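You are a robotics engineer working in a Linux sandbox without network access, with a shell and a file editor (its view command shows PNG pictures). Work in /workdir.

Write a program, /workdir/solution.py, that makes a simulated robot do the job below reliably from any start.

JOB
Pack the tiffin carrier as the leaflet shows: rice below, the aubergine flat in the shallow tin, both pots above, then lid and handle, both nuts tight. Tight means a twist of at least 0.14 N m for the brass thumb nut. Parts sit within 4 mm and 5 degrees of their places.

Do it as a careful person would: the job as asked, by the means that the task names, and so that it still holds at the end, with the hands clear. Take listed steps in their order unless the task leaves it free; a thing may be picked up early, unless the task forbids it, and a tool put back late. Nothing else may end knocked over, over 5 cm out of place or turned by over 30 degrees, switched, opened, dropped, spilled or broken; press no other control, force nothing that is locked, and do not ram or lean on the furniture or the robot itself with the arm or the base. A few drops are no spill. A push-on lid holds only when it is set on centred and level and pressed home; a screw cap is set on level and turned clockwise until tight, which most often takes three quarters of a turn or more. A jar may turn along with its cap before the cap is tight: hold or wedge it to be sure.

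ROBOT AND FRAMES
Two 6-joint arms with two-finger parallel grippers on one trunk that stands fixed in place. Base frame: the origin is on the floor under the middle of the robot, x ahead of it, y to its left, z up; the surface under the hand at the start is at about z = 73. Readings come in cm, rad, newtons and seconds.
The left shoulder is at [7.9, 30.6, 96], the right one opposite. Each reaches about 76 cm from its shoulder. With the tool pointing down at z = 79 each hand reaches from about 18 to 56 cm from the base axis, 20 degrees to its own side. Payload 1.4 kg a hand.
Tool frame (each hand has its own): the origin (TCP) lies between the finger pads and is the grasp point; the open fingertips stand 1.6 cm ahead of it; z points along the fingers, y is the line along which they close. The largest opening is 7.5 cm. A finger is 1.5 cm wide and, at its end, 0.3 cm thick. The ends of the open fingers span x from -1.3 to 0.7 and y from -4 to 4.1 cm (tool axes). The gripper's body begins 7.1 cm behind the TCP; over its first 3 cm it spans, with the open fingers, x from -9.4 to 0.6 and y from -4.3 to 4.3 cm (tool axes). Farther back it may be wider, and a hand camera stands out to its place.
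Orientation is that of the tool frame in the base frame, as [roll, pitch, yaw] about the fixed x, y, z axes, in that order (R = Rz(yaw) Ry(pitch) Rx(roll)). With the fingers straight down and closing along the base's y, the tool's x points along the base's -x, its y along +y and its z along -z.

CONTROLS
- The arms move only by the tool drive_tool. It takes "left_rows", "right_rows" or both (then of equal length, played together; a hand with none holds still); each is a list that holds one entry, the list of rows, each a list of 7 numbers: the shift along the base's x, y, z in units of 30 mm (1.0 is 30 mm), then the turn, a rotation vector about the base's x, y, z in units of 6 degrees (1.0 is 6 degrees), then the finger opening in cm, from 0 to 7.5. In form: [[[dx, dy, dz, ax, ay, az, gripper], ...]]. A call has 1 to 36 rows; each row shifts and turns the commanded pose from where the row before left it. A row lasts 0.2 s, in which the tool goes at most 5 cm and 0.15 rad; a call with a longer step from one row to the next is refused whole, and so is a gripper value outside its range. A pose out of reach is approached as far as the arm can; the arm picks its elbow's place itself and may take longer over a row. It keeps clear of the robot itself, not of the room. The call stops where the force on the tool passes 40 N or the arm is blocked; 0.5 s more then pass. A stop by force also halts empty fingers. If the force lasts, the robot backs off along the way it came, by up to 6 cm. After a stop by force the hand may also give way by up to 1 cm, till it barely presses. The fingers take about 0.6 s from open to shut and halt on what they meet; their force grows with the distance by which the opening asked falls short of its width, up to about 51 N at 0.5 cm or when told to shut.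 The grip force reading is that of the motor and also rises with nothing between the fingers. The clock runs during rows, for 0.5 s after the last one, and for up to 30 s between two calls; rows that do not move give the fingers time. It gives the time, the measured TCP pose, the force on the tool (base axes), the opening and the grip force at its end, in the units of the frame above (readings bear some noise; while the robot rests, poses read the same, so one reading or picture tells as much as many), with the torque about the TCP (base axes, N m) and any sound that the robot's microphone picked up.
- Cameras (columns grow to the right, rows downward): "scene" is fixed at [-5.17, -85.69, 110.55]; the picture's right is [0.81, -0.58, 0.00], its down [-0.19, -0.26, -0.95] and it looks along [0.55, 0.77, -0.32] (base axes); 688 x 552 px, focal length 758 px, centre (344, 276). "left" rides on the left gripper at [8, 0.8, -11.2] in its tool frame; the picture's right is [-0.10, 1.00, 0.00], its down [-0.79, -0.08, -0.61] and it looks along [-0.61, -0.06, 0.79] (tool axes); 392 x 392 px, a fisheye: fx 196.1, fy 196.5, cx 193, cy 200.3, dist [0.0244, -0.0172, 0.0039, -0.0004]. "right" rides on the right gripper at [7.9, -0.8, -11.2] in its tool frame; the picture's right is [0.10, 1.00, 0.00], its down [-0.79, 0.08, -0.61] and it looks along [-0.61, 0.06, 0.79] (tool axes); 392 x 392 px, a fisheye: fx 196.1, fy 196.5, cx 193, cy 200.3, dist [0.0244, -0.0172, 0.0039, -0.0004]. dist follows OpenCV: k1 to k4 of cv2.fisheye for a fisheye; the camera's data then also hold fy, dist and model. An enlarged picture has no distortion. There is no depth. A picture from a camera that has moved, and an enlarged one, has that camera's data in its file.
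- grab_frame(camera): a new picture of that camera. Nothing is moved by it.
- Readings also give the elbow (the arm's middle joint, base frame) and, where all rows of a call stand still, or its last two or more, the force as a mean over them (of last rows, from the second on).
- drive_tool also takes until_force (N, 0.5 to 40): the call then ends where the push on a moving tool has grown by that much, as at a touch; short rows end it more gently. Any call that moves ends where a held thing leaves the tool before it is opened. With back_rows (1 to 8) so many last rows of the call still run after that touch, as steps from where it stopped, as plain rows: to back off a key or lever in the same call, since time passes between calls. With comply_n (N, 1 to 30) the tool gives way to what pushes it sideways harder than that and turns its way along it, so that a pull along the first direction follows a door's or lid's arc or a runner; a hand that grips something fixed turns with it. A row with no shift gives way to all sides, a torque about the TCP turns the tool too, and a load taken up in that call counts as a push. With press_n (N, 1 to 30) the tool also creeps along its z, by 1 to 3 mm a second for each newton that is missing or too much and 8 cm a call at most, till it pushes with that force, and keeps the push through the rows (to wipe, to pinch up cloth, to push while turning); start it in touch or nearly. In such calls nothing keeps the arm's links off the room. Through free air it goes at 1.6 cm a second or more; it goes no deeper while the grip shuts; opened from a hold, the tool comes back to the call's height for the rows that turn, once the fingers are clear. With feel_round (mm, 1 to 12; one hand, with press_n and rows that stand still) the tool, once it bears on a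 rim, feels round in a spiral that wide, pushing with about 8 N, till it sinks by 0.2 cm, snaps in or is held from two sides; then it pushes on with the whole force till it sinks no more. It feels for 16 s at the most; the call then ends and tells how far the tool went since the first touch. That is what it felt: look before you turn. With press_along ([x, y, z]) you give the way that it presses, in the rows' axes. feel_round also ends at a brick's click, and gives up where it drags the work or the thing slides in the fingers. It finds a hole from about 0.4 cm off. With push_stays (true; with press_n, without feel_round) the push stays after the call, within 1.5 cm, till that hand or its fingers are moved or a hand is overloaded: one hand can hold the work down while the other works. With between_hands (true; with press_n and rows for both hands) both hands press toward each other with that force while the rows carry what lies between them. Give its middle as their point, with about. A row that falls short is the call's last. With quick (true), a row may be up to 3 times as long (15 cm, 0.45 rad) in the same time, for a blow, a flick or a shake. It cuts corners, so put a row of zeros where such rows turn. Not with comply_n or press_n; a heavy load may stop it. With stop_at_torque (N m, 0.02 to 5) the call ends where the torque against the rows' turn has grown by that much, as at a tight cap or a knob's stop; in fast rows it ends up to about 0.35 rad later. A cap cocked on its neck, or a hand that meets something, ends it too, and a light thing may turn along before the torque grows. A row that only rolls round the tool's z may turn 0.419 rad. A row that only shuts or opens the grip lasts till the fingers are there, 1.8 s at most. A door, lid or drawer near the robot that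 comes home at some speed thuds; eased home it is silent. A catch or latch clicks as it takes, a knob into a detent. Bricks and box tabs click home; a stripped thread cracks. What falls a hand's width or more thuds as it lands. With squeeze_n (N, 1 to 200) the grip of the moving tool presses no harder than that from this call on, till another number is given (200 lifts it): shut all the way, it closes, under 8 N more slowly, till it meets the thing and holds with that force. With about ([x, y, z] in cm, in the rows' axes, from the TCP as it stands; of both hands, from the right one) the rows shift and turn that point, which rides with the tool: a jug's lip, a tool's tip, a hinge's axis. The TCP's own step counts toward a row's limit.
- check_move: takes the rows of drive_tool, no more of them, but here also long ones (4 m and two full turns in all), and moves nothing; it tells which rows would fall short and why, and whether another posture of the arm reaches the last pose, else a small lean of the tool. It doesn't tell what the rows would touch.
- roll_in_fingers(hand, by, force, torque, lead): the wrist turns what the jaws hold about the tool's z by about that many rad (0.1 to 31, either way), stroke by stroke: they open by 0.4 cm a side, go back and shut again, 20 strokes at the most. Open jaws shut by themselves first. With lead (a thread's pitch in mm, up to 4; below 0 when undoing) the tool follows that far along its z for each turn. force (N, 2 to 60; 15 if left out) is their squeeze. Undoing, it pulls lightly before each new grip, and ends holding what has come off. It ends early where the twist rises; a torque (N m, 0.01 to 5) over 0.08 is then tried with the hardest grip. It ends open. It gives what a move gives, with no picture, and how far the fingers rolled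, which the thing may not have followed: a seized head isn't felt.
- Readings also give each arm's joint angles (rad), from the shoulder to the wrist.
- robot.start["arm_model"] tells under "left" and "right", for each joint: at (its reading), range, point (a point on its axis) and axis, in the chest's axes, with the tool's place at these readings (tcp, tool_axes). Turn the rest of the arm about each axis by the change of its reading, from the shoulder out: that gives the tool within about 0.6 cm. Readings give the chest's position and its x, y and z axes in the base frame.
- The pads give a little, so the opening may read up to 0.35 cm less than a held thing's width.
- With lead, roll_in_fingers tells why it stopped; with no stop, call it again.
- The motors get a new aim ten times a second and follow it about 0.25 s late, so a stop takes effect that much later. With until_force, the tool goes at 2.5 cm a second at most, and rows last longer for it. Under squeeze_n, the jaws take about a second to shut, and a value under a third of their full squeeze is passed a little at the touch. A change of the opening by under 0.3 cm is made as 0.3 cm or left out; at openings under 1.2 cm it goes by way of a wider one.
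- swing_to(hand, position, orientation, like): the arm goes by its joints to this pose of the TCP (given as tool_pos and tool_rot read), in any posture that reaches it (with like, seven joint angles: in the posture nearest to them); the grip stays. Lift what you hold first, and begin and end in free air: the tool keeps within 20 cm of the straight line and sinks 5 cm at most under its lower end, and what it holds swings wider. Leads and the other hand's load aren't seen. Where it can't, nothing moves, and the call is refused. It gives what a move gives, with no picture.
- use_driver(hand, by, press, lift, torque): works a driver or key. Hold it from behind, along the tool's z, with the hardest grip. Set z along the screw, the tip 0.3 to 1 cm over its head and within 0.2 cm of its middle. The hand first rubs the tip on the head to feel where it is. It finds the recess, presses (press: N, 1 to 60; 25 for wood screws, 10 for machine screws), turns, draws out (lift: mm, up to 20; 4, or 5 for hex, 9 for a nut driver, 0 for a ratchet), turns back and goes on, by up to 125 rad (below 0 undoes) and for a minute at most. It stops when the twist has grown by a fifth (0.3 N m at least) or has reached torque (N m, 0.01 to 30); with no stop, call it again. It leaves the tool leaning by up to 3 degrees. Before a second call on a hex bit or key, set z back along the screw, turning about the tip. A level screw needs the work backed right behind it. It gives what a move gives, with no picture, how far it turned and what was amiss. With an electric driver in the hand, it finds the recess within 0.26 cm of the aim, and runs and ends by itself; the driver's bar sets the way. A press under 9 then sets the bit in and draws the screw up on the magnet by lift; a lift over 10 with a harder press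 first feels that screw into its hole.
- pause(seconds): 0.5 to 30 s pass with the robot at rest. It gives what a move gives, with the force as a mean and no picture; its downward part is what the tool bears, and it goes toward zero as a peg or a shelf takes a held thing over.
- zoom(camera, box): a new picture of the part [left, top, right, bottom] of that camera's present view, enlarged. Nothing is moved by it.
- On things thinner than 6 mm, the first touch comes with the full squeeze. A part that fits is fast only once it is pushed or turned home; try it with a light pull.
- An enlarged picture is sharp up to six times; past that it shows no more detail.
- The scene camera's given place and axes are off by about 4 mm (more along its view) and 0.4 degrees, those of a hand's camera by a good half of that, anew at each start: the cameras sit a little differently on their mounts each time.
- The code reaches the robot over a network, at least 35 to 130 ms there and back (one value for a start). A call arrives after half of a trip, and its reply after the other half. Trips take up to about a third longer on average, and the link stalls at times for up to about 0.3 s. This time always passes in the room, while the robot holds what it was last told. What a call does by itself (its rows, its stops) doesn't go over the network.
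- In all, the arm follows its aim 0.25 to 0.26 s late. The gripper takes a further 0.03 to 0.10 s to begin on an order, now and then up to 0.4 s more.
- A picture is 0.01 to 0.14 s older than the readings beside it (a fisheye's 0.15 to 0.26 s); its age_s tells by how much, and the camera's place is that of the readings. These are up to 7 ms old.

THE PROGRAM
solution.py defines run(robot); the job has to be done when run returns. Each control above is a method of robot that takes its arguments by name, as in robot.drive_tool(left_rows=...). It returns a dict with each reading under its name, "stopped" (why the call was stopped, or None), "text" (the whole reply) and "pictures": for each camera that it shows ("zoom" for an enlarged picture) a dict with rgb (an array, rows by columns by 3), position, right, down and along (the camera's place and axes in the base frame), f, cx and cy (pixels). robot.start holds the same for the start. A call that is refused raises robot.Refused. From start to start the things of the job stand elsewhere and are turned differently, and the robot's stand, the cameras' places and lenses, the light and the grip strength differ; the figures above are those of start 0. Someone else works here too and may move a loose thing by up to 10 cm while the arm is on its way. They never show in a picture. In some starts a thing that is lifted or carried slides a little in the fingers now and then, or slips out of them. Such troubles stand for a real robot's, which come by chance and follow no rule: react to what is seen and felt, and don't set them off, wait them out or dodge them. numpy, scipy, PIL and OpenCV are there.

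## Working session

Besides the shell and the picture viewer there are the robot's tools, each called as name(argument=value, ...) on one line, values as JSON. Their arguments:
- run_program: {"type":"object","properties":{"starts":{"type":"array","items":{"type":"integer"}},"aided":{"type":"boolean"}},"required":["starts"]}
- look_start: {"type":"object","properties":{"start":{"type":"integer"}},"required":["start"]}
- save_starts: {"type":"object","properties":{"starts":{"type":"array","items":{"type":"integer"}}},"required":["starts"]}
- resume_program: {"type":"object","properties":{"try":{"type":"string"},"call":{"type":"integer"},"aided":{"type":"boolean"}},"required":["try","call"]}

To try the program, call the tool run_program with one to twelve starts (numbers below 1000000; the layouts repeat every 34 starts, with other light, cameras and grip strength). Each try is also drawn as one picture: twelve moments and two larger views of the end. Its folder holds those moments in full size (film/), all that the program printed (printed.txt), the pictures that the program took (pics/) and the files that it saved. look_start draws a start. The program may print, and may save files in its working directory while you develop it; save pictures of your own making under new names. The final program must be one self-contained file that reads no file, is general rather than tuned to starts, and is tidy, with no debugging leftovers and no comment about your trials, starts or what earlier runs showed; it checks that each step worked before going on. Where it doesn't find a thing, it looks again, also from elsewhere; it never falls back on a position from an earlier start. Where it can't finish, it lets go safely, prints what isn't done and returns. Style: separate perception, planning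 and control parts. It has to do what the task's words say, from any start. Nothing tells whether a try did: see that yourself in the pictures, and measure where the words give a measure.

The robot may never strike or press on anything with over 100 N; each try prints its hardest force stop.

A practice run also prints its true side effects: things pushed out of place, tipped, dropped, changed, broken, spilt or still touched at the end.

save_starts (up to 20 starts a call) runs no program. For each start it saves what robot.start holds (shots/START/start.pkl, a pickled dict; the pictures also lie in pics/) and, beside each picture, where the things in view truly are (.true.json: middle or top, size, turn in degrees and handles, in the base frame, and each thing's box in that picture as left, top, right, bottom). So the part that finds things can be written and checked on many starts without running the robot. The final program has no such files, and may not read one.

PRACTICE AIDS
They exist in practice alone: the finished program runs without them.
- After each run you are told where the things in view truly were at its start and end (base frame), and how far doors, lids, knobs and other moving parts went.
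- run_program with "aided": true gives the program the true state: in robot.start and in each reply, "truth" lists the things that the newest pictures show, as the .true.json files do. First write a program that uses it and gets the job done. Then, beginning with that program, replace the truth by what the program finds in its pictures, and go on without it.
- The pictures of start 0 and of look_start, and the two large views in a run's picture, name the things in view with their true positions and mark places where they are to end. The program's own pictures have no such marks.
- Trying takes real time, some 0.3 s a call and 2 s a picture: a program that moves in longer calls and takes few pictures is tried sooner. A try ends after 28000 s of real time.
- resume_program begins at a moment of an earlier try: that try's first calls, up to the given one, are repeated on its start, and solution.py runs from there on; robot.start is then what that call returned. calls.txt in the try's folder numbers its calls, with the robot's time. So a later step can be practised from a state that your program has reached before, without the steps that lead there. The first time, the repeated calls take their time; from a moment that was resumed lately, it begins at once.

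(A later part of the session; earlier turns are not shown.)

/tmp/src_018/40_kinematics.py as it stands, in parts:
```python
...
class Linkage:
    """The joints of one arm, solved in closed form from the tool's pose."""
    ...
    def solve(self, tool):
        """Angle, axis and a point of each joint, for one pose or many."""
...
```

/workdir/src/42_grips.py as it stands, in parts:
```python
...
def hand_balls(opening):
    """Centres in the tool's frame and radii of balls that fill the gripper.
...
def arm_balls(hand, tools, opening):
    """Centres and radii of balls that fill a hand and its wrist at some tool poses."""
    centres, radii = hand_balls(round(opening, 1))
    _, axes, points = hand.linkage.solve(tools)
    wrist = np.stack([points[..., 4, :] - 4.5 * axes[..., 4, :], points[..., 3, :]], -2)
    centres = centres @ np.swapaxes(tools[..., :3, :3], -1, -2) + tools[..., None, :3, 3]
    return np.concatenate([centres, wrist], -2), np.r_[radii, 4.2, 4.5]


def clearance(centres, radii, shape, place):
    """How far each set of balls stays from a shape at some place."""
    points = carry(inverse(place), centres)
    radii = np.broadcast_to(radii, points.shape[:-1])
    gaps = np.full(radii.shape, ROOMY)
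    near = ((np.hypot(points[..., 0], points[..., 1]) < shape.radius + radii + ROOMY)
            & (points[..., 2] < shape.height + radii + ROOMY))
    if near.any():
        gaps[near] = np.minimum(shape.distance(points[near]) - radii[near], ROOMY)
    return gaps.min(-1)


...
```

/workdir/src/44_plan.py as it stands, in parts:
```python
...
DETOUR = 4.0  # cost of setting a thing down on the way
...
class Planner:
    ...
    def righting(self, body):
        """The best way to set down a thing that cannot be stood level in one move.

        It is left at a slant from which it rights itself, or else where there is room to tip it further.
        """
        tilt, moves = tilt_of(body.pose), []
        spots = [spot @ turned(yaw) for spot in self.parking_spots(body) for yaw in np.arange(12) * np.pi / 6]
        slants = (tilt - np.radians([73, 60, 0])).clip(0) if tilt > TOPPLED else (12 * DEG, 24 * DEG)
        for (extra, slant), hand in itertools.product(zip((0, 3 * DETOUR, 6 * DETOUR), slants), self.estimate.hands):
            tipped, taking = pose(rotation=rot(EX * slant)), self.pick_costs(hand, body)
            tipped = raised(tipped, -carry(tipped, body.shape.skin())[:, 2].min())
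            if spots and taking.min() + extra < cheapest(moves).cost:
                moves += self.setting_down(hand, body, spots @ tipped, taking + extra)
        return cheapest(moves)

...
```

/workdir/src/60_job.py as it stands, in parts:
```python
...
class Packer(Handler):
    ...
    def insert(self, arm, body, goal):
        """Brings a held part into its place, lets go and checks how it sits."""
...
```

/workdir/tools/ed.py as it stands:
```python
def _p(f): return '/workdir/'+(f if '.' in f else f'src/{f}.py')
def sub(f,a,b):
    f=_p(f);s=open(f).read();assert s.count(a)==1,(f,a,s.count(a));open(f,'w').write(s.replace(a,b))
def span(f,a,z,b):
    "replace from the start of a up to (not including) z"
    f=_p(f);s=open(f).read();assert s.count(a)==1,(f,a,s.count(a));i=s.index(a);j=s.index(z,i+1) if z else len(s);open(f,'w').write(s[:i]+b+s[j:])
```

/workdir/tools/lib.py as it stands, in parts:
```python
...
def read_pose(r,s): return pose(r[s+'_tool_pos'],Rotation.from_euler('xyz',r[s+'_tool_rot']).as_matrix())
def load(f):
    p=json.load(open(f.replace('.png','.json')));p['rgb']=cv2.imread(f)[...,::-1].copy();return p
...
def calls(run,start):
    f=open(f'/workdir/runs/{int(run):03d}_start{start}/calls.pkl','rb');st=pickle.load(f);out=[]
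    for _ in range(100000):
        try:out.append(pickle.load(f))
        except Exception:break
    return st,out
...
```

View /workdir/runs/019_start62/film.png

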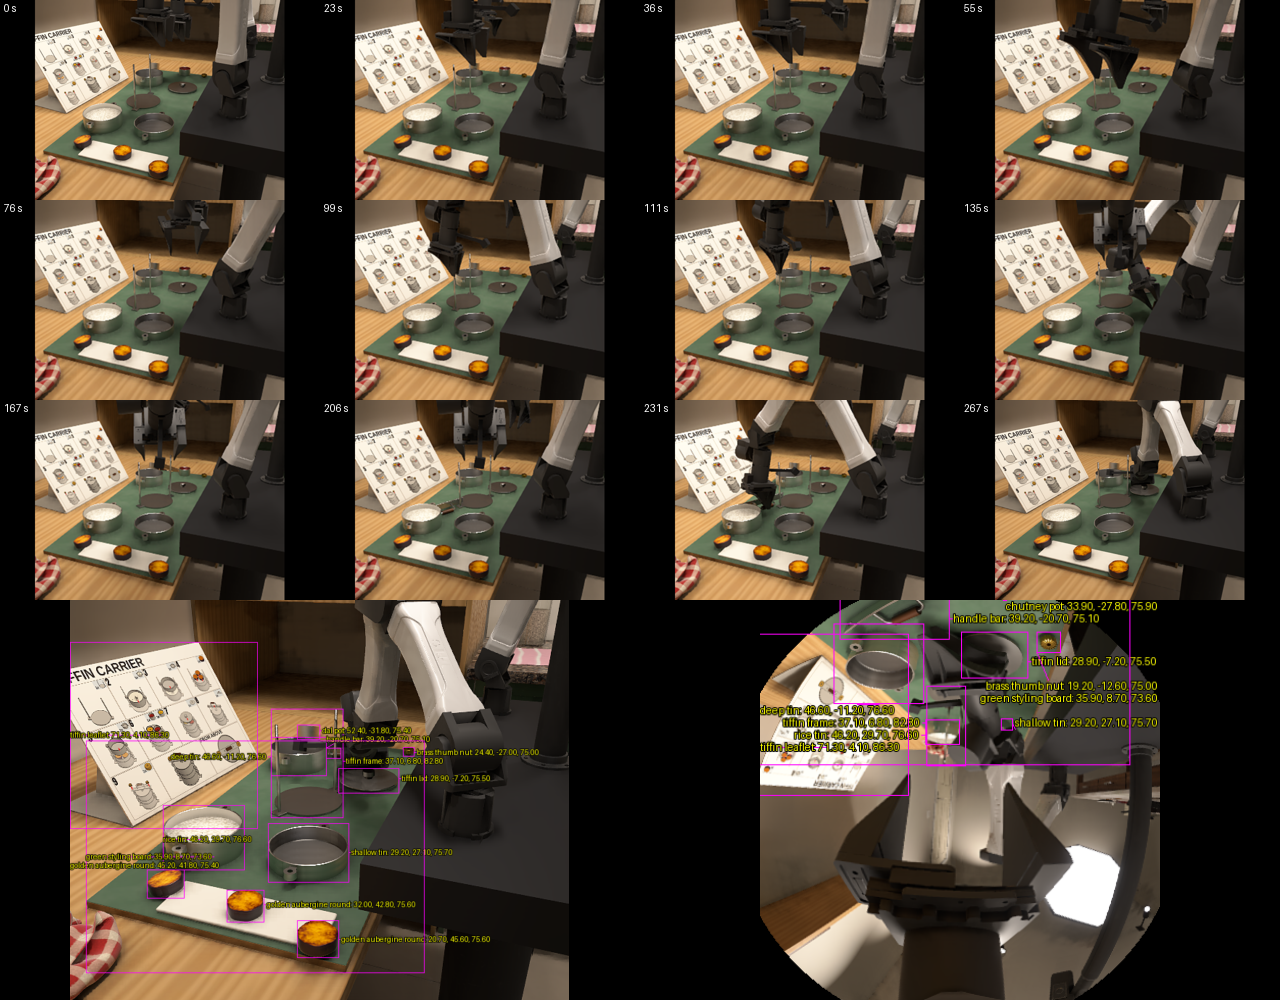

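```bash
cd /workdir && cat > tools/_e.py <<'EOF'
from ed import *
span('42_grips', '''    """Centres and radii of balls that fill a hand and its wrist at some tool poses."""''', "\n\n\ndef clearance(", '''    """Centres and radii of balls that fill a hand, its wrist and the forearm's lower half at some tool poses."""
    centres, radii = hand_balls(round(opening, 1))
    _, axes, points = hand.linkage.solve(tools)
    elbow, wrist = points[..., 2, :], points[..., 3, :]
    links = [points[..., 4, :] - 4.5 * axes[..., 4, :], *(wrist + share * (elbow - wrist) for share in (0, 0.2, 0.4))]
    centres = centres @ np.swapaxes(tools[..., :3, :3], -1, -2) + tools[..., None, :3, 3]
    return np.concatenate([centres, np.stack(links, -2)], -2), np.r_[radii, 4.2, 4.5, 4.0, 4.0]''')
sub('44_plan', "np.radians([73, 60, 0])", "np.radians([73, 0])")
sub('44_plan', "zip((0, 3 * DETOUR, 6 * DETOUR), slants)", "zip((0, 4 * DETOUR), slants)")
EOF
(cd tools && python3 _e.py); cat src/40_kinematics.py; grep -n "SHOULDER\b" src/20_shapes.py; cat tools/dsum; python3 - <<'EOF'
import sys; sys.path.insert(0,'/workdir/tools')
from lib import *
import pickle
f=open('/workdir/runs/019_start62/calls.pkl','rb'); st=pickle.load(f); cs=[]
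for _ in range(400):
    try: cs.append(pickle.load(f))
    except EOFError: break
L=Linkage(st['arm_model']['left'],st['chest position'])
for i in (149,152,155):
    r=cs[i][2]; T=read_pose(r,'left'); q,ax,pt=L.solve(T); print(q.round(2),pt[2:].round(1).tolist(),r['left_elbow'])
EOF
```

```text
# =============================================================================
# Planning: reach
# =============================================================================

DOWN = np.diag([-1.0, 1.0, -1.0])
SIDES = {'left': 1, 'right': -1}
JOINTS = [0, 1, 3, 4, 5, 6]


def hand_pose(position, yaw=0.0, lean=0.0):
    """Fingers down; yaw turns the hand, lean tips the fingers away from the camera."""
    return pose(position, rot(EZ * yaw) @ DOWN @ rot(-EY * lean))


class Linkage:
    """The joints of one arm, solved in closed form from the tool's pose."""

    def __init__(self, model, chest):
        points = np.array(model['point'])[JOINTS] + chest
        axes = np.array(model['axis'])[JOINTS]
        tool = pose(np.add(model['tcp'], chest), np.array(model['tool_axes']).T)
        wrist = points[5] + axes[5] * ((points[4] - points[5]) @ axes[5])
        self.base = np.r_[points[0, :2], points[1, 2]]
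        self.links = np.linalg.norm(np.diff([self.base, *points[1:4], wrist], axis=0), axis=1)
        self.wrist = carry(inverse(tool), wrist)
        angles, own_axes, _ = self.solve(tool)
        sign = np.sign((own_axes * axes).sum(1))[:, None]
        travel = np.array(model['range'])[JOINTS] - np.array(model['at'])[JOINTS, None]
        self.limits = np.sort(angles[:, None] + sign * travel)
        self.limits[2, 0] = max(self.limits[2, 0], 0.35)  # keeps the elbow bent

    def solve(self, tool):
        """Angle, axis and a point of each joint, for one pose or many."""
        offset, upper, fore, last = self.links
        x, z = tool[..., :3, 0], tool[..., :3, 2]
        wrist = tool[..., :3, 3] + tool[..., :3, :3] @ self.wrist
        out = unit((wrist - self.base) * [1, 1, 0])
        pitch = np.cross(EZ, out)
        link = unit(z - pitch * (z * pitch).sum(-1, keepdims=True))
        swivel = np.cross(pitch, link)
        shoulder, knuckle = self.base + offset * out, wrist - last * link
        ahead, up = ((knuckle - shoulder) * out).sum(-1), (knuckle - shoulder)[..., 2]
        cosine = (ahead ** 2 + up ** 2 - upper ** 2 - fore ** 2) / (2 * upper * fore)
        bend = np.arccos(np.clip(cosine, -1, 1))
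        lift = np.arctan2(ahead, up) - np.arctan2(fore * np.sin(bend), upper + fore * np.cos(bend))
        slope = np.arctan2((link * out).sum(-1), link[..., 2]) % (2 * np.pi)
        elbow = shoulder + upper * (out * np.sin(lift)[..., None] + EZ * np.cos(lift)[..., None])
        angles = [np.arctan2(out[..., 1], out[..., 0]), lift, bend, slope - lift - bend,
                  np.arctan2((np.cross(link, z) * swivel).sum(-1), (link * z).sum(-1)),
                  np.arctan2((np.cross(swivel, x) * z).sum(-1), (swivel * x).sum(-1))]
        return (np.stack(angles, -1),
                np.stack([EZ + 0 * z, pitch, pitch, pitch, swivel, z], -2),
                np.stack([self.base + 0 * z, shoulder, elbow, knuckle, wrist, wrist], -2))


159:SHOULDER = Shape([Tube(4.8, -11, 10), Tube(7.5, -3, 3)], 7.5, 10.0)
#!/usr/bin/env python3
import re,sys
for q in re.split(r'(?<=\dp) *\n',open('/tmp/d0.txt').read()+open('/tmp/d1.txt').read()):
    q=q.replace('\n',' ').replace('dal :','dal:').replace('The carrier is packed, and both nuts are tight.','OK')
    q=re.sub(r'site \([^)]*\) \[[^]]*\] ','',q)
    q=re.sub(r'\w+:[lr]-?\d+/([\d.]+) (?!>)',lambda m:m[0] if float(m[1])>6 else '',q)
    print(re.sub(r'/0.0 >','>',re.sub(r' \d+c \d+p','',q))[:400],end='; ')
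[-0.98  1.08  1.37 -0.58  0.25  1.64] [[20.1, 9.0, 108.4], [29.1, -4.4, 89.0], [33.0, -10.3, 86.9], [33.0, -10.3, 86.9]] [20.1, 9.0, 108.4]
[-0.96  1.14  1.33 -0.67  0.34  1.64] [[21.0, 8.8, 107.0], [30.0, -4.0, 87.1], [34.2, -9.8, 85.4], [34.2, -9.8, 85.4]] [21.0, 8.8, 107.0]
[-0.95  1.16  1.33 -0.65  0.36  1.6 ] [[21.2, 8.6, 106.4], [30.0, -3.8, 86.3], [34.2, -9.6, 84.3], [34.2, -9.6, 84.3]] [21.2, 8.59, 106.51]
```

```bash
cd /workdir && cp /tmp/d0.txt /tmp/d0.old; cp /tmp/d1.txt /tmp/d1.old; tools/dsum > /tmp/dsum.old; (GO=1 timeout 560 python3 tools/dry.py $(seq 0 16) > /tmp/d0.txt 2>&1 &) ; (GO=1 timeout 560 python3 tools/dry.py $(seq 17 33) > /tmp/d1.txt 2>&1 &) ; sed -n 60,240p src/10_geometry.py; cat src/20_shapes.py
```

```text
def inverse(frame):
    return pose(-frame[:3, 3] @ frame[:3, :3], frame[:3, :3].T)


def carry(frame, points):
    """Takes points given in a frame into that frame's parent."""
    return np.asarray(points, float) @ frame[:3, :3].T + frame[:3, 3]


def twist(vector):
    """The pose for six numbers: a shift, then a rotation vector."""
    return pose(vector[:3], rot(vector[3:]))


def untwist(frame):
    return np.r_[frame[:3, 3], rotvec(frame[:3, :3])]


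def adjoint(frame):
    """Takes a small twist given in a frame into that frame's parent."""
    result = np.zeros((6, 6))
    result[:3, :3] = result[3:, 3:] = frame[:3, :3]
    result[:3, 3:] = skew(frame[:3, 3]) @ frame[:3, :3]
    return result


def raised(frame, height):
    """One pose or many, lifted by one height or many."""
    return frame + np.multiply.outer(height, pose(EZ) - np.eye(4))


def turned(yaw):
    return upright(0, 0, 0, yaw)


def yaw_of(frame):
    return np.arctan2(frame[1, 0], frame[0, 0])


def tilt_of(frame):
    return np.arccos(np.clip(frame[2, 2], -1, 1))


def tipping(axis):
    """The shortest rotation that takes z to an axis."""
    axis = unit(axis)
    return rot(unit(np.cross(EZ, axis) + 1e-9 * EX) * np.arccos(np.clip(axis[2], -1, 1)))


def levelled(frame, height=0.0):
    return pose((*frame[:2, 3], height), tipping(frame[:3, 2]).T @ frame[:3, :3])


def gap(first, second):
    """Distance and angle between two poses."""
    return (np.linalg.norm(second[:3, 3] - first[:3, 3]),
            np.linalg.norm(rotvec(second[:3, :3] @ first[:3, :3].T)))


def apart(first, second):
    """The level distance between two poses, or many."""
    return np.linalg.norm((second - first)[..., :2, 3], axis=-1)


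def between(first, second, share):
    turn = rotvec(second[:3, :3] @ first[:3, :3].T)
    return pose(first[:3, 3] + share * (second[:3, 3] - first[:3, 3]),
                rot(share * turn) @ first[:3, :3])


def ring(radius, height, count):
    angle = np.linspace(0, 2 * np.pi, count, endpoint=False)
    return np.c_[radius * np.cos(angle), radius * np.sin(angle), np.full(count, height)]


class Tube:
    """A cylinder, with or without a bore, along the z axis of its own frame.

    `edges` names what a picture shows of it: T and B are the outer edges at
    the top and the bottom, t and b those of the bore, S the two flanks.
    """

    def __init__(self, radius, bottom, top, edges='', bore=0.0, frame=None):
        self.radius, self.bottom, self.top = radius, bottom, top
        self.edges, self.bore = edges, bore
        self.frame = np.eye(4) if frame is None else frame
        self.inverse = inverse(self.frame)

    def moved(self, frame):
        return Tube(self.radius, self.bottom, self.top, self.edges, self.bore, frame @ self.frame)

    def outline(self, eye):
        """Curves seen from a point, each as (points, tangents)."""
        curves = []
        for letter in self.edges.replace('S', ''):
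            radius = self.radius if letter.isupper() else self.bore
            height = self.top if letter in 'Tt' else self.bottom
            points = ring(radius, height, int(28 * radius ** 0.6))
            curves.append((points, np.cross(EZ, points) / radius))
        eye = carry(self.inverse, eye)
        reach = np.hypot(eye[0], eye[1])
        if 'S' in self.edges and reach > 1.2 * self.radius:
            count = max(3, int(4 * (self.top - self.bottom) ** 0.7))
            heights = self.bottom + (np.arange(count) + 0.5) / count * (self.top - self.bottom)
            for sign in (1, -1):
                angle = np.arctan2(eye[1], eye[0]) + sign * np.arccos(self.radius / reach)
                flank = self.radius * np.array([np.cos(angle), np.sin(angle), 0])
                curves.append((flank + np.outer(heights, EZ), np.tile(EZ, (count, 1))))
        return [(carry(self.frame, p), t @ self.frame[:3, :3].T) for p, t in curves]

    def hides(self, eye, points, margin):
        """Which lines of sight pass through the tube, grown by a margin."""
        start = carry(self.inverse, points)
        ray = carry(self.inverse, eye) - start + 1e-9
        ends = (np.array([[self.bottom - margin], [self.top + margin]]) - start[:, 2]) / ray[:, 2]
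        a = (ray[:, :2] ** 2).sum(1)
        b = (ray[:, :2] * start[:, :2]).sum(1)
        c = (start[:, :2] ** 2).sum(1)
        root = np.sqrt(np.maximum(b * b - a * (c - (self.radius + margin) ** 2), 0))
        enter = np.maximum(np.maximum(ends.min(0), (-b - root) / a), 0)
        leave = np.minimum(np.minimum(ends.max(0), (-b + root) / a), 1)
        widest = np.maximum((a * enter + 2 * b) * enter, (a * leave + 2 * b) * leave) + c
        return (enter < leave) & (widest > max(self.bore - margin, 0) ** 2)

    def skin(self):
        heights = np.linspace(self.bottom, self.top, 2 + int((self.top - self.bottom) / 2))
        return carry(self.frame, np.vstack([ring(self.radius, z, 3 + int(4 * self.radius)) for z in heights]))

    def distance(self, points):
        points = carry(self.inverse, points)
        radius = np.hypot(points[..., 0], points[..., 1])
        across = np.maximum(radius - self.radius, self.bore - radius if self.bore else -np.inf)
        along = np.maximum(points[..., 2] - self.top, self.bottom - points[..., 2])
        return np.hypot(across.clip(0), along.clip(0)) + np.maximum(across, along).clip(max=0)


class Hull:
    """A convex solid; `edges` holds the ends of each edge that a picture shows."""

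    def __init__(self, corners, edges=()):
        self.corners = np.array(corners, float)
        self.planes = np.unique(ConvexHull(self.corners).equations.round(6), axis=0)
        self.edges = np.array(edges, float).reshape(-1, 2, 3)

    def moved(self, frame):
        return Hull(carry(frame, self.corners), carry(frame, self.edges))

    def outline(self, eye):
        curves = []
        for start, end in self.edges:
            count = max(3, int(4 * np.linalg.norm(end - start) ** 0.7))
            points = start + np.outer((np.arange(count) + 0.5) / count, end - start)
            curves.append((points, np.tile(unit(end - start), (count, 1))))
        return curves

    def hides(self, eye, points, margin):
        outside = points @ self.planes[:, :3].T + self.planes[:, 3] - margin
        slope = (eye - points) @ self.planes[:, :3].T + 1e-9
        crossing = -outside / slope
        enter = np.where(slope < 0, crossing, 0).max(1).clip(0)
        leave = np.where(slope > 0, crossing, 1).min(1)
        return (enter < leave) & (leave < 1)  # a camera's own housing hides nothing

    def skin(self):
        ends = np.array(list(itertools.combinations(self.corners, 2)))
        return np.linspace(ends[:, 0], ends[:, 1], 2 + int(np.ptp(self.corners, axis=0).max() / 3)).reshape(-1, 3)

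    def distance(self, points):
        return (points @ self.planes[:, :3].T + self.planes[:, 3]).max(-1)


def box(xs, ys, zs, border=()):
    return Hull(list(itertools.product(xs, ys, zs)), list(zip(border[:-1], border[1:])))


# =============================================================================
# Shapes: each stands on the origin of its own frame, with its axis along z
# =============================================================================

TABLE_Z = 73.0
BOARD_HALF, BOARD_HEIGHT = np.array([19.0, 39.0]), 1.2
BOARD_Z = TABLE_Z + BOARD_HEIGHT
ROD_X, ROD_HEIGHT, PLATE_HEIGHT = 7.4, 17.2, 0.5
TIN_RADIUS, TIN_BORE, TIN_FLOOR = 6.25, 6.0, 0.3
EAR_TOP, EAR_BOTTOM = 0.43, 1.43  # below a tin's rim
LID_PLUG, BAR_PLATE, BAR_GRIP = 0.6, 0.3, 4.2
NUT_SLIP, NUT_HOME, PITCH = 0.9, 1.5, 0.1  # below a rod's tip: where the thread takes a nut, and where it ends
ENDS = (1, -1)
TOPPLED = 65 * DEG


class Shape:
    """The solids of a thing, and the points of its level face that show its paint.

    It looks the same after each of `symmetry` equal turns; 0 means any turn.
    `floor` is the height at which other things may lie on it or in it.
    """

    def __init__(self, solids, radius, height, paint=None, face=(), symmetry=2, roughness=0.015, floor=None):
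        self.solids, self.radius, self.height, self.floor = solids, radius, height, floor
        self.paint, self.face = paint, np.reshape(face, (-1, 3))
        self.symmetry, self.roughness = symmetry, roughness
        self.middle = EZ * height / 2
        self.extent = np.hypot(radius, height / 2)

    def distance(self, points):
        return np.min([solid.distance(points) for solid in self.solids], axis=0)

    def hides(self, eye, points, margin):
        return np.any([solid.hides(eye, points, margin) for solid in self.solids], axis=0)

    def outline(self, eye):
        """Points, their tangents and the number of the curve that each lies on."""
        curves = [curve for solid in self.solids for curve in solid.outline(eye)]
        points, tangents = (np.vstack(part) for part in zip(*curves))
        return points, tangents, np.repeat(np.arange(len(curves)), [len(c[0]) for c in curves])

    def skin(self):
        """Points all over the surface."""
        return np.vstack([solid.skin() for solid in self.solids])

    def spread(self, across, up, tilt, turn, stance=np.eye(4)):
        """The covariance of a pose that is unsure by so many cm and degrees, upright or in some other stance."""
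        turn_up = adjoint(pose(rotation=stance[:3, :3]))
        return turn_up.T @ spread_of(across, up, tilt, turn if self.symmetry else 0.01) @ turn_up

    def vagueness(self, eye):
        """The covariance that a rough outline leaves to a fit: along the line of sight, and in tilt."""
        share, shift = self.roughness / self.radius, adjoint(pose(self.middle))
        result = spread_of(0.015, 0.015, max(0.05, 100 * share - 0.15), 0.05)
        result[:3, :3] += share ** 2 * np.outer(eye - self.middle, eye - self.middle)
        return shift @ result @ shift.T

    def joined(self, other, frame):
        """This shape with another one fixed to it."""
        face, floor = (carry(frame, other.face), frame[2, 3] + other.floor) if other.floor else (self.face, self.floor)
        return Shape(self.solids + [solid.moved(frame) for solid in other.solids], self.radius,
                     max(self.height, frame[2, 3] + other.height), 'any', face, floor=floor)


def spread_of(across, up, tilt, turn):
    return np.diag(np.square([across, across, up, tilt * DEG, tilt * DEG, turn * DEG]))


def at_rod(end, height=0.0):
    return pose((end * ROD_X, 0, height))


def disc(radius, height):
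    return np.vstack([ring(radius, height, 20), ring(0.6 * radius, height, 10)])


def strip(xs, ys, height):
    return np.array([(x, y, height) for x in xs for y in ys])


def slab(half, bottom, top):
    rim = [(x * half[0], y * half[1], top) for x, y in ((1, 1), (1, -1), (-1, -1), (-1, 1), (1, 1))]
    return box((-half[0], half[0]), (-half[1], half[1]), (bottom, top), rim)


def flat_shape(half, height, paint):
    spots = np.linspace(-0.85, 0.85, 8)
    return Shape([slab(half, 0, height)], np.hypot(*half), height, paint,
                 strip(half[0] * spots, half[1] * spots, height), roughness=0.05, floor=height)


def rod_solids(end):
    return [Tube(0.3, PLATE_HEIGHT, 14.8, 'S', frame=at_rod(end)),
            Tube(0.3, 14.8, ROD_HEIGHT - 0.12, 'S', frame=at_rod(end)),
            Tube(0.23, ROD_HEIGHT - 0.12, ROD_HEIGHT, 'T', frame=at_rod(end))]


def frame_shape():
    solids = [Tube(6.6, 0, PLATE_HEIGHT, 'T')]
    for end in ENDS:
        tab = [(end * x, y, PLATE_HEIGHT) for x, y in ((6.6, 1.2), (8.6, 1.2), (8.6, -1.2), (6.6, -1.2))]
        solids += [box((end * 6.3, end * 8.6), (-1.2, 1.2), (0, PLATE_HEIGHT + 0.04), tab),
                   *rod_solids(end)]
    return Shape(solids, 8.7, ROD_HEIGHT, 'steel', disc(6.1, PLATE_HEIGHT), floor=PLATE_HEIGHT)


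def tin_shape(height, paint='empty', filled=TIN_FLOOR):
    solids = [Tube(TIN_RADIUS, 0, height - 0.03, 'Tt', TIN_BORE), Tube(5.96, 0, filled, 'T')]
    ear = (height - EAR_BOTTOM, height - EAR_TOP)
    for end in ENDS:
        solids += [Tube(0.95, *ear, 'Tt', 0.405, at_rod(end)),
                   box((end * 6.2, end * 6.7), (-0.5, 0.5), (ear[0], ear[1] + 0.05))]
    return Shape(solids, 8.4, height, paint, disc(5.6, height), floor=filled)


def pot_shape(paint):
    return Shape([Tube(2.8, 0, 3.3, 'tBS', 2.6), Tube(2.6, 0, 2.0)], 2.8, 3.4,
                 paint, disc(2.25, 3.4), 0, 0.04)


def bar_shape():
    plate, across = slab((8.6, 1.2), 0, BAR_PLATE), pose(EZ * BAR_GRIP, rot(EY * np.pi / 2))
    solids = [Hull(plate.corners, [*plate.edges, *plate.edges * (1, 1, 0), *plate.corners.reshape(-1, 2, 3)]),
              Tube(0.75, -2.1, 2.1, 'STB', frame=across), Tube(0.3, -3.2, 3.2, frame=across)]
    for end in ENDS:
        solids += [Tube(0.46, BAR_PLATE - 0.01, BAR_PLATE, 'T', frame=at_rod(end)),
                   Tube(0.3, BAR_PLATE, 3.3, 'S', frame=pose(EX * end * 3.2))]
    return Shape(solids, 8.7, 5.0, 'steel',
                 strip((-8.2, -6.4, -4.6, 4.6, 6.4, 8.2), (-0.7, 0.7), BAR_PLATE))


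# A finger's cross-sections in the tool's frame: z, least x, greatest x, thickness.
FINGER = [(1.57, -0.65, 0.4, 0.22), (0.0, -1.9, 0.5, 0.48), (-1.4, -2.85, 0.55, 0.72),
          (-3.3, -4.0, 0.6, 1.52), (-4.8, -9.4, 0.6, 2.2), (-6.5, -9.4, 0.6, 2.5)]


@cache
def hand_shape(opening):
    """The gripper in the tool's frame."""
    solids = [box((-9.4, 0.6), (-4.5, 4.5), (-8.4, -6.5)), Tube(3.2, -27, -8.4, frame=pose(-4.4 * EX)),
              box((6.7, 10.0), (-2.2, 2.2), (-13.7, -12.0))]
    for end, pair in itertools.product(ENDS, zip(FINGER[:-1], FINGER[1:])):
        near, far = ([(x, end * (opening / 2 + y), z) for x, y in
                      ((back, 0), (back, 0.6 * thick), (front, thick), (front, 0))]
                     for z, back, front, thick in pair)
        edges = [(near[0], far[0]), (near[2], far[2])] if far[0][2] > -4 else []
        if pair[0] is FINGER[0]:
            edges.append((near[3], near[2]))
        solids.append(Hull(near + far, edges))
    shape = Shape(solids, 11.0, 30.0)
    shape.middle = -12 * EZ
    return shape


# The robot's own stand in the base frame; the table, leaflet and shelf in the board's frame.
STAND_X = 17.4
STAND = Shape([box((-20, STAND_X), (-43.8, 43.8), (80, 85.8))], 200.0, 100.0)
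SHOULDER = Shape([Tube(4.8, -11, 10), Tube(7.5, -3, 3)], 7.5, 10.0)
FURNITURE = Shape([box((-40, 80), (-90, 90), (-20, 0)), box((22, 50), (-21, 21), (0, 27)),
                   box((-40, 80), (-90, -57), (0, 90))], 200.0, 100.0)
BOARD = flat_shape(BOARD_HALF, BOARD_HEIGHT, 'board')
PLATTER = flat_shape((11.75, 3.7), 0.6, 'china')
FIXED = (BOARD, PLATTER)
FRAME = frame_shape()
RICE_TIN, SHALLOW_TIN, DEEP_TIN = tin_shape(4.8, 'rice', 3.05), tin_shape(3.0), tin_shape(4.8)
ROUND = Shape([Tube(2.38, 0, 1.7, 'TBS')], 2.45, 1.7, 'aubergine', disc(1.9, 1.7), 0, 0.06)
DAL_POT, CHUTNEY_POT = pot_shape('dal'), pot_shape('chutney')
LID = Shape([Tube(6.35, LID_PLUG, 0.75, 'T'), Tube(5.9, 0, LID_PLUG), Tube(0.75, 0.75, 1.55),
             Tube(1.3, 1.55, 2.43, 'TS'), Tube(0.6, 2.43, 2.7)], 6.35, 2.7,
            'steel', disc(5.9, 0.75), symmetry=0, floor=0.75)
BAR = bar_shape()
FALLEN_BAR = pose(EZ * 1.2, rot(EX * 97 * DEG))  # how the handle lies on its side
NUT = Shape([Tube(1.22, 0.6, 1.6, 'TBt', 0.32), Tube(1.28, 0.7, 1.5, 'S', 1.27), Tube(0.7, 0, 0.6, 'BS')],
            1.3, 1.6, 'brass', np.vstack([(0, 1.0, 1.6), disc(0.85, 1.2)]), 0, 0.05)

# The leaflet's steps: each part with its place in the frame.
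SHALLOW_Z = PLATE_HEIGHT + RICE_TIN.height
DEEP_Z = SHALLOW_Z + SHALLOW_TIN.height
LID_Z = DEEP_Z + DEEP_TIN.height - LID_PLUG
BAR_Z = LID_Z + LID.height
LEAFLET = [
    ('rice tin', RICE_TIN, pose(EZ * PLATE_HEIGHT)),
    ('shallow tin', SHALLOW_TIN, pose(EZ * SHALLOW_Z)),
    *(('aubergine round', ROUND, pose((y, x, z))) for x, y, z in ring(3.15, SHALLOW_Z + TIN_FLOOR, 3)[::-1]),
    ('deep tin', DEEP_TIN, pose(EZ * DEEP_Z)),
    ('dal pot', DAL_POT, pose((-2.96, 0, DEEP_Z + TIN_FLOOR))),
    ('chutney pot', CHUTNEY_POT, pose((2.96, 0, DEEP_Z + TIN_FLOOR))),
    ('lid', LID, pose(EZ * LID_Z)),
    ('handle', BAR, pose(EZ * BAR_Z)),
    *(('nut', NUT, at_rod(end, ROD_HEIGHT - NUT_SLIP)) for end in ENDS),
]
PACKED = FRAME.joined(Shape([Tube(6.4, 0, BAR_Z)], 6.4, BAR_Z), np.eye(4))
# For the parts that go over the rods, the points at which their holes begin.
HOLES = {NUT: np.zeros((1, 3)), BAR: ring(ROD_X, 0, 2),
         **{tin: ring(ROD_X, tin.height - EAR_BOTTOM, 2) for tin in (RICE_TIN, SHALLOW_TIN, DEEP_TIN)}}
```

```bash
cd /workdir && cat src/30_fit.py
```

```text
# =============================================================================
# Perception: pictures, and fitting a shape's outline to them
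# =============================================================================

FAINT_EDGE, CLEAR_EDGE = 0.014, 0.05  # change of tone per pixel
FOODS = ('aubergine', 'dal', 'chutney')
COLOURED = (*FOODS, 'brass')
BOARD_COLOUR = np.array([0.83, 1.0, 0.79])
STEPS = [twist(1e-4 * axis) for axis in np.eye(6)]


def ramp(value, zero, one):
    return np.clip((value - zero) / (one - zero), 0, 1)


def kept(method):
    """Makes a view work out a layer only once."""
    def recall(view, paint):
        if (method, paint) not in view.layers:
            view.layers[method, paint] = method(view, paint)
        return view.layers[method, paint]
    return recall


class View:
    """One picture with its lens. Pixel centres lie at whole numbers."""

    BINS = 8

    def __init__(self, picture, gains=1.0):
        self.rgb = np.ascontiguousarray(picture['rgb'])
        self.size = np.array(self.rgb.shape[1::-1])
        self.focal = np.array([picture['f'], picture.get('fy', picture['f'])])
        self.centre = np.array([picture['cx'], picture['cy']]) - 0.5
        self.lens = np.r_[picture['dist'][::-1], 1] if picture.get('model') == 'fisheye' else None
        axes = np.c_[picture['right'], picture['down'], picture['along']]
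        self.reading = pose(picture['position'], rot(rotvec(axes)))
        self.smooth = cv2.GaussianBlur((self.rgb * gains).astype(np.float32), (0, 0), 0.9)
        self.layers = {}

    def project(self, points):
        """Pixels of points in the camera's frame, and which are in the picture."""
        across = np.hypot(points[..., 0], points[..., 1]) + 1e-9
        if self.lens is None:
            ahead = points[..., 2] > 0.1 * across
            scale = 1 / np.where(ahead, points[..., 2], 1)
        else:
            angle = np.minimum(np.arctan2(across, points[..., 2]), 1.5)
            ahead = angle < 1.03
            scale = angle * np.polyval(self.lens, angle * angle) / across
        pixels = points[..., :2] * scale[..., None] * self.focal + self.centre
        return pixels, ahead & ((pixels > 2) & (pixels < self.size - 3)).all(-1)

    def rays(self, pixels):
        flat = (np.asarray(pixels, float) - self.centre) / self.focal
        if self.lens is None:
            return unit(np.concatenate([flat, np.ones_like(flat[..., :1])], -1))
        angle = radius = np.linalg.norm(flat, axis=-1, keepdims=True)
        for _ in range(4):
            angle = radius / np.polyval(self.lens, angle * angle)
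        return np.concatenate([unit(flat) * np.sin(angle), np.cos(angle)], -1)

    @kept
    def paint(self, name):
        """How much each pixel looks like a material, from 0 to 1."""
        red, green, blue = np.moveaxis(np.log(self.smooth + 4), -1, 0)
        warm, gold = red - green, green - blue
        if name == 'green':
            return ramp(0.5 * gold.clip(max=0.35) - warm, 0.04, 0.2) * ramp(green, 3.0, 3.5)
        if name == 'board':
            return self.filled(self.paint('green'))
        if name == 'aubergine':
            return ramp(warm + gold, 0.75, 1.4) * ramp(gold, 0.35, 0.65)
        if name == 'dal':
            return ramp(gold, 0.65, 1.1) * ramp(warm, 0.6, 0.42)
        if name == 'chutney':
            return ramp(warm - 0.7 * gold, 0.12, 0.32) * ramp(gold, 1.1, 0.8)
        if name == 'wood':
            return ramp(warm, 0.12, 0.22)
        if name == 'brass':
            glare = ramp(gold, 0.1, 0.2) * ramp(green, 5.25, 5.4)
            return np.maximum(ramp(gold, 0.5, 0.8) * ramp(gold - warm, 0.4, 0.7), glare)
        grey = ramp(np.hypot(2 * (warm - 0.07), gold - 0.08), 0.4, 0.22)
        if name == 'china':
            return grey * ramp(green, 4.5, 4.9)
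        if name == 'empty':
            return grey - self.paint('rice')
        if name == 'rice':
            light = self.smooth[..., 1]
            grain = abs(cv2.GaussianBlur(light, (0, 0), 1.2) - cv2.GaussianBlur(light, (0, 0), 3))
            grain = cv2.medianBlur((20 * grain).clip(0, 255).astype(np.uint8), 21) / np.float32(20)
            return grey * ramp(green, 4.3, 4.7) * ramp(grain, 0.5, 1.0)
        return grey if name == 'steel' else np.ones_like(grey)

    def filled(self, layer):
        """A layer whose largest patch is made convex, so that what lies on it leaves no edges."""
        solid = (layer > 0.6).astype(np.uint8)
        contours = cv2.findContours(solid, cv2.RETR_EXTERNAL, cv2.CHAIN_APPROX_NONE)[0]
        if not contours:
            return layer
        rays = self.rays(max(contours, key=cv2.contourArea)[:, 0])
        flat = (rays[:, :2] / rays[:, 2:].clip(0.05)).astype(np.float32)
        hull = rays[cv2.convexHull(flat, returnPoints=False)[:, 0]]
        border = np.linspace(hull, np.roll(hull, -1, 0), 16, axis=1).reshape(-1, 3)
        patch = cv2.fillPoly(0 * layer, [self.project(border)[0].round().astype(np.int32)], 1)
        return np.maximum(layer, cv2.erode(patch, np.ones((5, 5), np.uint8)))

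    @kept
    def tints(self, paint):
        """Layers of colour that light and shade leave alone, in which a thing of some paint stands out."""
        if paint == 'board':
            return 1.5 * self.paint(paint)
        red, green, blue = np.moveaxis(np.log(self.smooth + 8), -1, 0)
        tint = np.dstack([red - green - 0.07, green - blue - 0.08])
        return np.dstack([1.3 * tint / np.sqrt((tint ** 2).sum(-1, keepdims=True) + 0.25),
                          (0.3 if paint == 'aubergine' else 0.8) * self.paint(paint)])

    @kept
    def tones(self, paint):
        """Layers whose changes mark edges. As logarithms, they keep their contrast in shade."""
        return blend(np.log(self.smooth + 12), paint, paint and self.tints(paint))

    def profiles(self, paint, lines):
        """The tones along lines of pixels, each against the mean of its line."""
        colours = sample(self.smooth, lines) + 12
        return blend(colours / colours.mean(1, keepdims=True), paint,
                     paint and sample(self.tints(paint), lines))

    @kept
    def edge_distances(self, paint):
        """For each direction, how far every pixel is from an edge that faces that way."""
        strength, facing = gradients(self.tones(paint))
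        edges = cv2.Canny((1e4 * strength * np.cos(facing)).astype(np.int16),
                          (1e4 * strength * np.sin(facing)).astype(np.int16),
                          1e4 * FAINT_EDGE, 2e4 * FAINT_EDGE, L2gradient=True) > 0
        layers = [edges & (np.cos(2 * (facing - k * np.pi / self.BINS)) > 0.75)
                  for k in range(self.BINS)]
        return np.array([cv2.distanceTransform((~layer).astype(np.uint8), cv2.DIST_L2, 3)
                         for layer in layers]).clip(0, 999).astype(np.float16)


def blend(colours, name, tints):
    """The layers in which the edges of a thing of some paint show best."""
    red, green, blue = np.moveaxis(colours, -1, 0)
    light = (red + green + blue) / 3
    if name is None:
        return np.dstack([light, 2 * (red - green), green - blue])
    return np.dstack([0.7 * light * (name in COLOURED), tints])


def gradients(layers):
    """Strength and direction of the change in a picture of several layers."""
    dx = cv2.Sobel(layers, cv2.CV_32F, 1, 0, scale=1 / 8)
    dy = cv2.Sobel(layers, cv2.CV_32F, 0, 1, scale=1 / 8)
    cosine, sine = (dx * dx - dy * dy).sum(-1), (2 * dx * dy).sum(-1)
    return np.hypot(cosine, sine) ** 0.5, np.arctan2(sine, cosine) / 2


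def sample(layers, pixels):
    pixels = pixels.astype(np.float32)
    return cv2.remap(layers, pixels[..., 0], pixels[..., 1], cv2.INTER_LINEAR,
                     borderMode=cv2.BORDER_REPLICATE)


class Trace:
    """The part of a shape's outline and face that a picture shows."""

    def __init__(self, view, shape, placed, screens):
        self.view, self.placed, self.paint = view, placed, shape.paint
        self.layer = shape.paint if shape.paint in (*COLOURED, 'board') else None
        eye = inverse(placed)[:3, 3]
        points, tangents, curves = shape.outline(eye)
        facing = np.r_[~shape.hides(eye, points, -0.03), np.ones(len(shape.face), bool)]
        points = np.vstack([points, shape.face])
        pixels, seen = view.project(carry(placed, points))
        seen &= facing
        for screen, frame, margin in screens:
            local = inverse(frame) @ placed
            seen[seen] = ~screen.hides(carry(local, eye), carry(local, points[seen]), margin)
        self.share, self.face = seen.sum() / max(facing.sum(), 1), shape.face[seen[len(curves):]]
        seen = np.flatnonzero(seen[:len(curves)])
        self.points, self.pixels, self.curves = points[seen], pixels[seen], curves[seen]
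        self.along = unit(self.shift(self.points + 0.01 * tangents[seen]))
        self.normals = np.c_[-self.along[:, 1], self.along[:, 0]]
        # Pixels moved per unit of the shape's own twist.
        self.motion = np.stack([self.shift(carry(step, self.points)) / 1e-4 for step in STEPS], -1)

    def shift(self, points):
        return self.view.project(carry(self.placed, points))[0] - self.pixels

    def cells(self, points, twists):
        moved = points + twists[:, None, :3] + np.cross(twists[:, None, 3:], points)
        pixels, shown = self.view.project(carry(self.placed, moved))
        pixels = np.where(shown[..., None], pixels + 0.5, 0).astype(int)
        return pixels[..., 1], pixels[..., 0], shown

    def nearness(self, twists, tolerance, stride=1):
        """For each twist, the share of the outline that comes near an edge."""
        rows, columns, shown = self.cells(self.points[::stride], twists)
        facing = np.arctan2(self.normals[::stride, 1], self.normals[::stride, 0])
        bins = np.round(facing / np.pi * View.BINS).astype(int) % View.BINS
        away = self.view.edge_distances(self.layer)[bins, rows, columns].astype(float)
        return np.where(shown, 1 / (1 + (away / tolerance) ** 3), 0.25).mean(1)

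    def painted(self, twists):
        """For each twist, the share of the face that shows its paint."""
        if not len(self.face):
            return np.ones(len(twists))
        rows, columns, shown = self.cells(self.face, twists)
        return np.where(shown, self.view.paint(self.paint)[rows, columns], 0.5).mean(1)

    def spill(self, shape):
        """The share of the shape's surroundings that has its own colour, or is as yellow as food."""
        border = cv2.convexHull(self.view.project(carry(self.placed, shape.skin()))[0].astype(np.float32))
        border = np.linspace(border, np.roll(border, 1, 0), 4, endpoint=False).reshape(1, -1, 2)
        inside, outside = (np.log(sample(self.view.smooth, size * border + (1 - size) * border.mean(1))[0] + 4)
                           for size in (0.6, 1.25))
        alike = ramp(np.linalg.norm(outside - np.median(inside, axis=0), axis=1), 0.4, 0.2)
        return np.maximum(alike, ramp(outside[:, 1] - outside[:, 2], 0.8, 1.2)).mean()

    def offsets(self, span):
        """Pixels from each outline point to its edge, and how clear that edge is."""
        steps = np.arange(-span - 1, span + 1.1, 0.5)
        line = self.pixels[:, None] + steps[:, None] * self.normals[:, None]
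        lines = np.hstack([line + side * self.along[:, None] for side in (-0.7, 0.7)])
        one, other = np.hsplit(self.view.profiles(self.layer, lines), 2)
        tones = (one + other) / 2
        change = np.linalg.norm(tones[:, 2:] - tones[:, :-2], axis=-1)
        before, peak, after = change[:, :-2], change[:, 1:-1], change[:, 2:]
        slant = np.linalg.norm(one - other, axis=-1)[:, 2:-2] / 1.4
        place = steps[2:-2] + 0.25 * (after - before) / np.maximum(2 * peak - before - after, 1e-9)
        found = (peak >= before) & (peak > after) & (peak > FAINT_EDGE) & (slant < 0.7 * peak)
        merit = found * np.minimum(peak, 3 * CLEAR_EDGE) ** 0.5 * np.exp(-(steps[2:-2] / span) ** 2)
        best = np.arange(len(merit)), merit.argmax(1)
        return (np.where(found[best], place[best], 0),
                found[best] * np.minimum(peak[best] / CLEAR_EDGE, 1) ** 0.5)


class Fit:
    """A shape's pose in the frame of a camera, from one picture.

    `guess` and `spread` are the expected pose and the covariance of its twist.
    `screens` lists (shape, pose, margin) of what may stand in the way.
    """

    def __init__(self, view, shape, guess, spread, screens=()):
        self.view, self.shape, self.screens = view, shape, screens
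        self.guess, self.spread = guess, spread + 1e-9 * np.eye(6)
        self.stiffness = np.linalg.inv(self.spread)
        self.pose = guess
        self.quality = self.at_rods = self.painted = self.share = self.surprise = 0
        self.information, self.pull = np.zeros((6, 6)), np.zeros(6)
        if self.search():
            self.refine()

    @property
    def merit(self):
        return self.quality + 0.5 * self.painted - 0.003 * self.surprise

    @property
    def good(self):
        """Enough to confirm a thing where it was expected."""
        pallor = ramp(self.painted, 0.5, 0.15) * (self.shape.paint in COLOURED)
        return self.quality > 0.42 + 0.2 * pallor and self.surprise < 60

    @property
    def convincing(self):
        """Enough to name a thing that was not expected."""
        if self.shape.paint in COLOURED:
            return self.good and self.painted > 0.3 and self.quality > 0.82 - 0.25 * self.painted
        if self.shape is BAR:
            return self.good and self.painted > 0.3 and self.merit > 0.76
        return self.good and self.quality > 0.58 and self.painted > (0.25 if self.shape.paint == 'steel' else 0.6)

    def trace(self):
        trace = Trace(self.view, self.shape, self.pose, self.screens)
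        return trace if len(trace.points) > 8 else None

    def search(self):
        """Sifts random poses from coarse to fine; tells whether the shape is in view."""
        random = np.random.default_rng(0)
        root = np.linalg.cholesky(self.spread)
        elite, tolerance = np.zeros((1, 6)), np.inf
        for stage in range(7):
            trace = self.trace()
            if not trace:
                return False
            motion = trace.motion.reshape(-1, 6) @ root
            sizes, directions = np.linalg.eigh(2 * motion.T @ motion / len(motion))
            sizes = np.sqrt(sizes.clip(1e-9))
            if sizes[-1] < 1:
                break
            width = np.minimum(1.2 if stage == 0 else 0.7, tolerance / sizes)
            tolerance = max(1.5, min(tolerance / 1.7, sizes[-1] / 4))
            count = 900 if stage == 0 and sizes[-1] > 6 else 250
            twists = np.vstack([elite, elite[random.integers(len(elite), size=count)]
                                + (random.normal(size=(count, 6)) * width) @ (root @ directions).T])
            strain = twists + untwist(inverse(self.guess) @ self.pose)
            score = (trace.nearness(twists, tolerance, 1 + len(trace.points) // 130)
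                     + 0.5 * trace.painted(twists) - 0.003 * ((strain @ self.stiffness) * strain).sum(1))
            poses = [self.pose @ twist(twists[k]) for k in np.argsort(-score)[:10]]
            self.pose = poses[0]
            elite = np.array([untwist(inverse(self.pose) @ other) for other in poses])
            if tolerance == 1.5 and stage:
                break
        return True

    def refine(self):
        """Robust least squares on the distances from the outline to the edges."""
        for span in (5, 3.5, 2.5, 2.5):
            trace = self.trace()
            if not trace:
                return
            slope = np.einsum('ni,nij->nj', trace.normals, trace.motion)
            offset, trust = trace.offsets(span)
            member = (trace.curves == np.unique(trace.curves)[:, None]).astype(float)
            strain = untwist(inverse(self.guess) @ self.pose)
            noise = np.hypot(0.7, self.shape.roughness * np.linalg.norm(slope[:, :3], axis=1))
            rows = np.c_[slope, offset] / noise[:, None]
            step = np.zeros(6)
            for _ in range(4):
                miss = rows[:, 6] - rows[:, :6] @ step
                weight = trust / (1 + (miss * 2.5 / span) ** 2)
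                # Blur and chamfers shift a whole curve, so each curve may have a bias.
                sums = member @ (rows * weight[:, None])
                normal = rows.T @ (rows * weight[:, None]) - sums.T @ (sums / (member @ weight + 3)[:, None])
                step = np.linalg.solve(normal[:6, :6] + self.stiffness,
                                       normal[:6, 6] - self.stiffness @ strain)
            self.pose = self.pose @ twist(step)
        matches, outer = trust * np.exp(-0.5 * (miss / 1.2) ** 2), abs(trace.points[:, 0]) > 6.7
        self.quality, self.at_rods = matches.mean(), matches[outer].sum() / max(outer.sum(), 20)
        self.painted, self.share = trace.painted(step[None])[0], trace.share
        if self.shape is NUT:  # a patch of food or wood may look like brass, but does not stand out
            self.quality *= ramp(trace.spill(NUT), 0.6, 0.25)
        if self.shape is BAR:  # its plate mirrors what is round it, so it is known by its wooden grip
            wood = trace.points[:, 2] > BAR_GRIP - 0.9
            pixels = self.view.project(carry(self.pose, strip((-1.5, -0.5, 0.5, 1.5), [0], BAR_GRIP)))[0]
            self.painted = sample(self.view.paint('wood'), pixels[None]).mean() * matches[wood].sum() / max(wood.sum(), 10)
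        self.surprise = (strain + step) @ self.stiffness @ (strain + step)
        self.information, self.pull = normal[:6, :6], normal[:6, 6] - normal[:6, :6] @ step
```

```bash
cd /workdir && for i in $(seq 1 56); do pgrep -f tools/dry.py >/dev/null || break; sleep 10; done; cat /tmp/dsum.old | cut -c1-2500; echo; echo; tools/dsum
```

```text
5 hand:l0> fram:l22> hand:l0> hand:l11> hand:l11> S195/6 S195/6 S195/5 OK | 899s; 7 lid:r11> fram:l33> S195/5 S195/7 OK | 803s; ; 


0 fram:r11> aube:l44/6.1 S195/6 S75/16 S195/6 OK | 770s; 1 lid:r11> fram:l33> aube:l11> Trying again: there is no clear way aube:r44/7.4 aube:l22> S15/51 S195/6 S195/6 OK | 861s; 2 lid:r0> fram:r22> S195/7 S195/5 S195/5 OK | 818s; 3 lid:r11> nut:r11> fram:l11> S195/6 S195/5 S195/6 OK | 837s; 4 hand:r11> fram:l22> S90/14 S195/6 S195/6 OK | 802s; 5 hand:l0> fram:l22> S195/6 S195/6 S195/5 OK | 825s; 6 hand:r11> fram:l33> S195/7 S195/7 OK | 811s; 7 lid:r11> fram:l33> S195/6 S195/5 S195/6 OK | 802s; 8 lid:r0> fram:l22> nut:r90> S195/6 S195/5 S195/6 OK | 842s; 9 hand:r0> fram:r11> S195/6 S195/5 S195/6 OK | 806s; 10 hand:l11> fram:l22> S195/7 S195/6 S195/6 OK | 803s; 11 lid:r11> hand:l0> fram:l22> S195/6 S195/6 S195/6 OK | 851s; 12 fram:l22> S60/19 S195/6 S195/6 OK | 789s; 13 lid:r0> fram:r11> S195/6 S195/5 S195/6 OK | 821s; 14 fram:l11> aube:l-30> chut:r-30> S60/16 S195/7 S195/7 OK | 832s; 15 lid:r11> fram:l22> S195/6 S195/5 S195/6 OK | 831s; 16 hand:r0> fram:r22> S195/6 S195/5 S195/6 OK | 828s; 17 hand:r0> fram:l22> S90/13 S195/5 S195/6 OK | 817s; 18 hand:r11> fram:r33> aube:l11> S195/6 S45/22 S195/6 OK | 838s; 19 hand:r0> fram:r11> S195/6 S195/5 S195/6 OK | 828s; 20 hand:r0> fram:r22> S195/6 S195/5 S195/6 OK | 822s; 21 hand:r0> fram:r22> S195/6 S195/5 S195/6 OK | 810s; 22 hand:r0> fram:r22> aube:l-30>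 aube:l-30> S195/5 S195/6 S195/5 OK | 840s; 23 fram:l11> S195/6 S195/7 S195/6 OK | 788s; 24 lid:r11> fram:l33> S195/6 S45/22 S195/6 OK | 801s; 25 hand:r0> fram:r11> S195/6 S195/5 S195/6 OK | 815s; 26 fram:r11> S195/6 S195/5 S195/6 OK | 793s; 27 hand:l0> fram:l22> S195/6 S195/6 S195/6 OK | 809s; 28 fram:l11> hand:r19/6.2 S195/6 S195/6 S195/6 OK | 802s; 29 hand:r0> fram:r22> S195/6 S195/5 S195/6 OK | 808s; 30 lid:r0> fram:r22> aube:l-30> aube:l-30> S195/5 S195/8 S195/5 OK | 864s; 31 lid:r11> nut:r11> fram:l33> S195/6 S195/5 S195/6 OK | 836s; 32 hand:r11> fram:l22> S195/7 S195/6 S195/6 OK | 807s; 33 fram:l11> S75/14 S195/6 S195/6 OK | 776s; ; 
```

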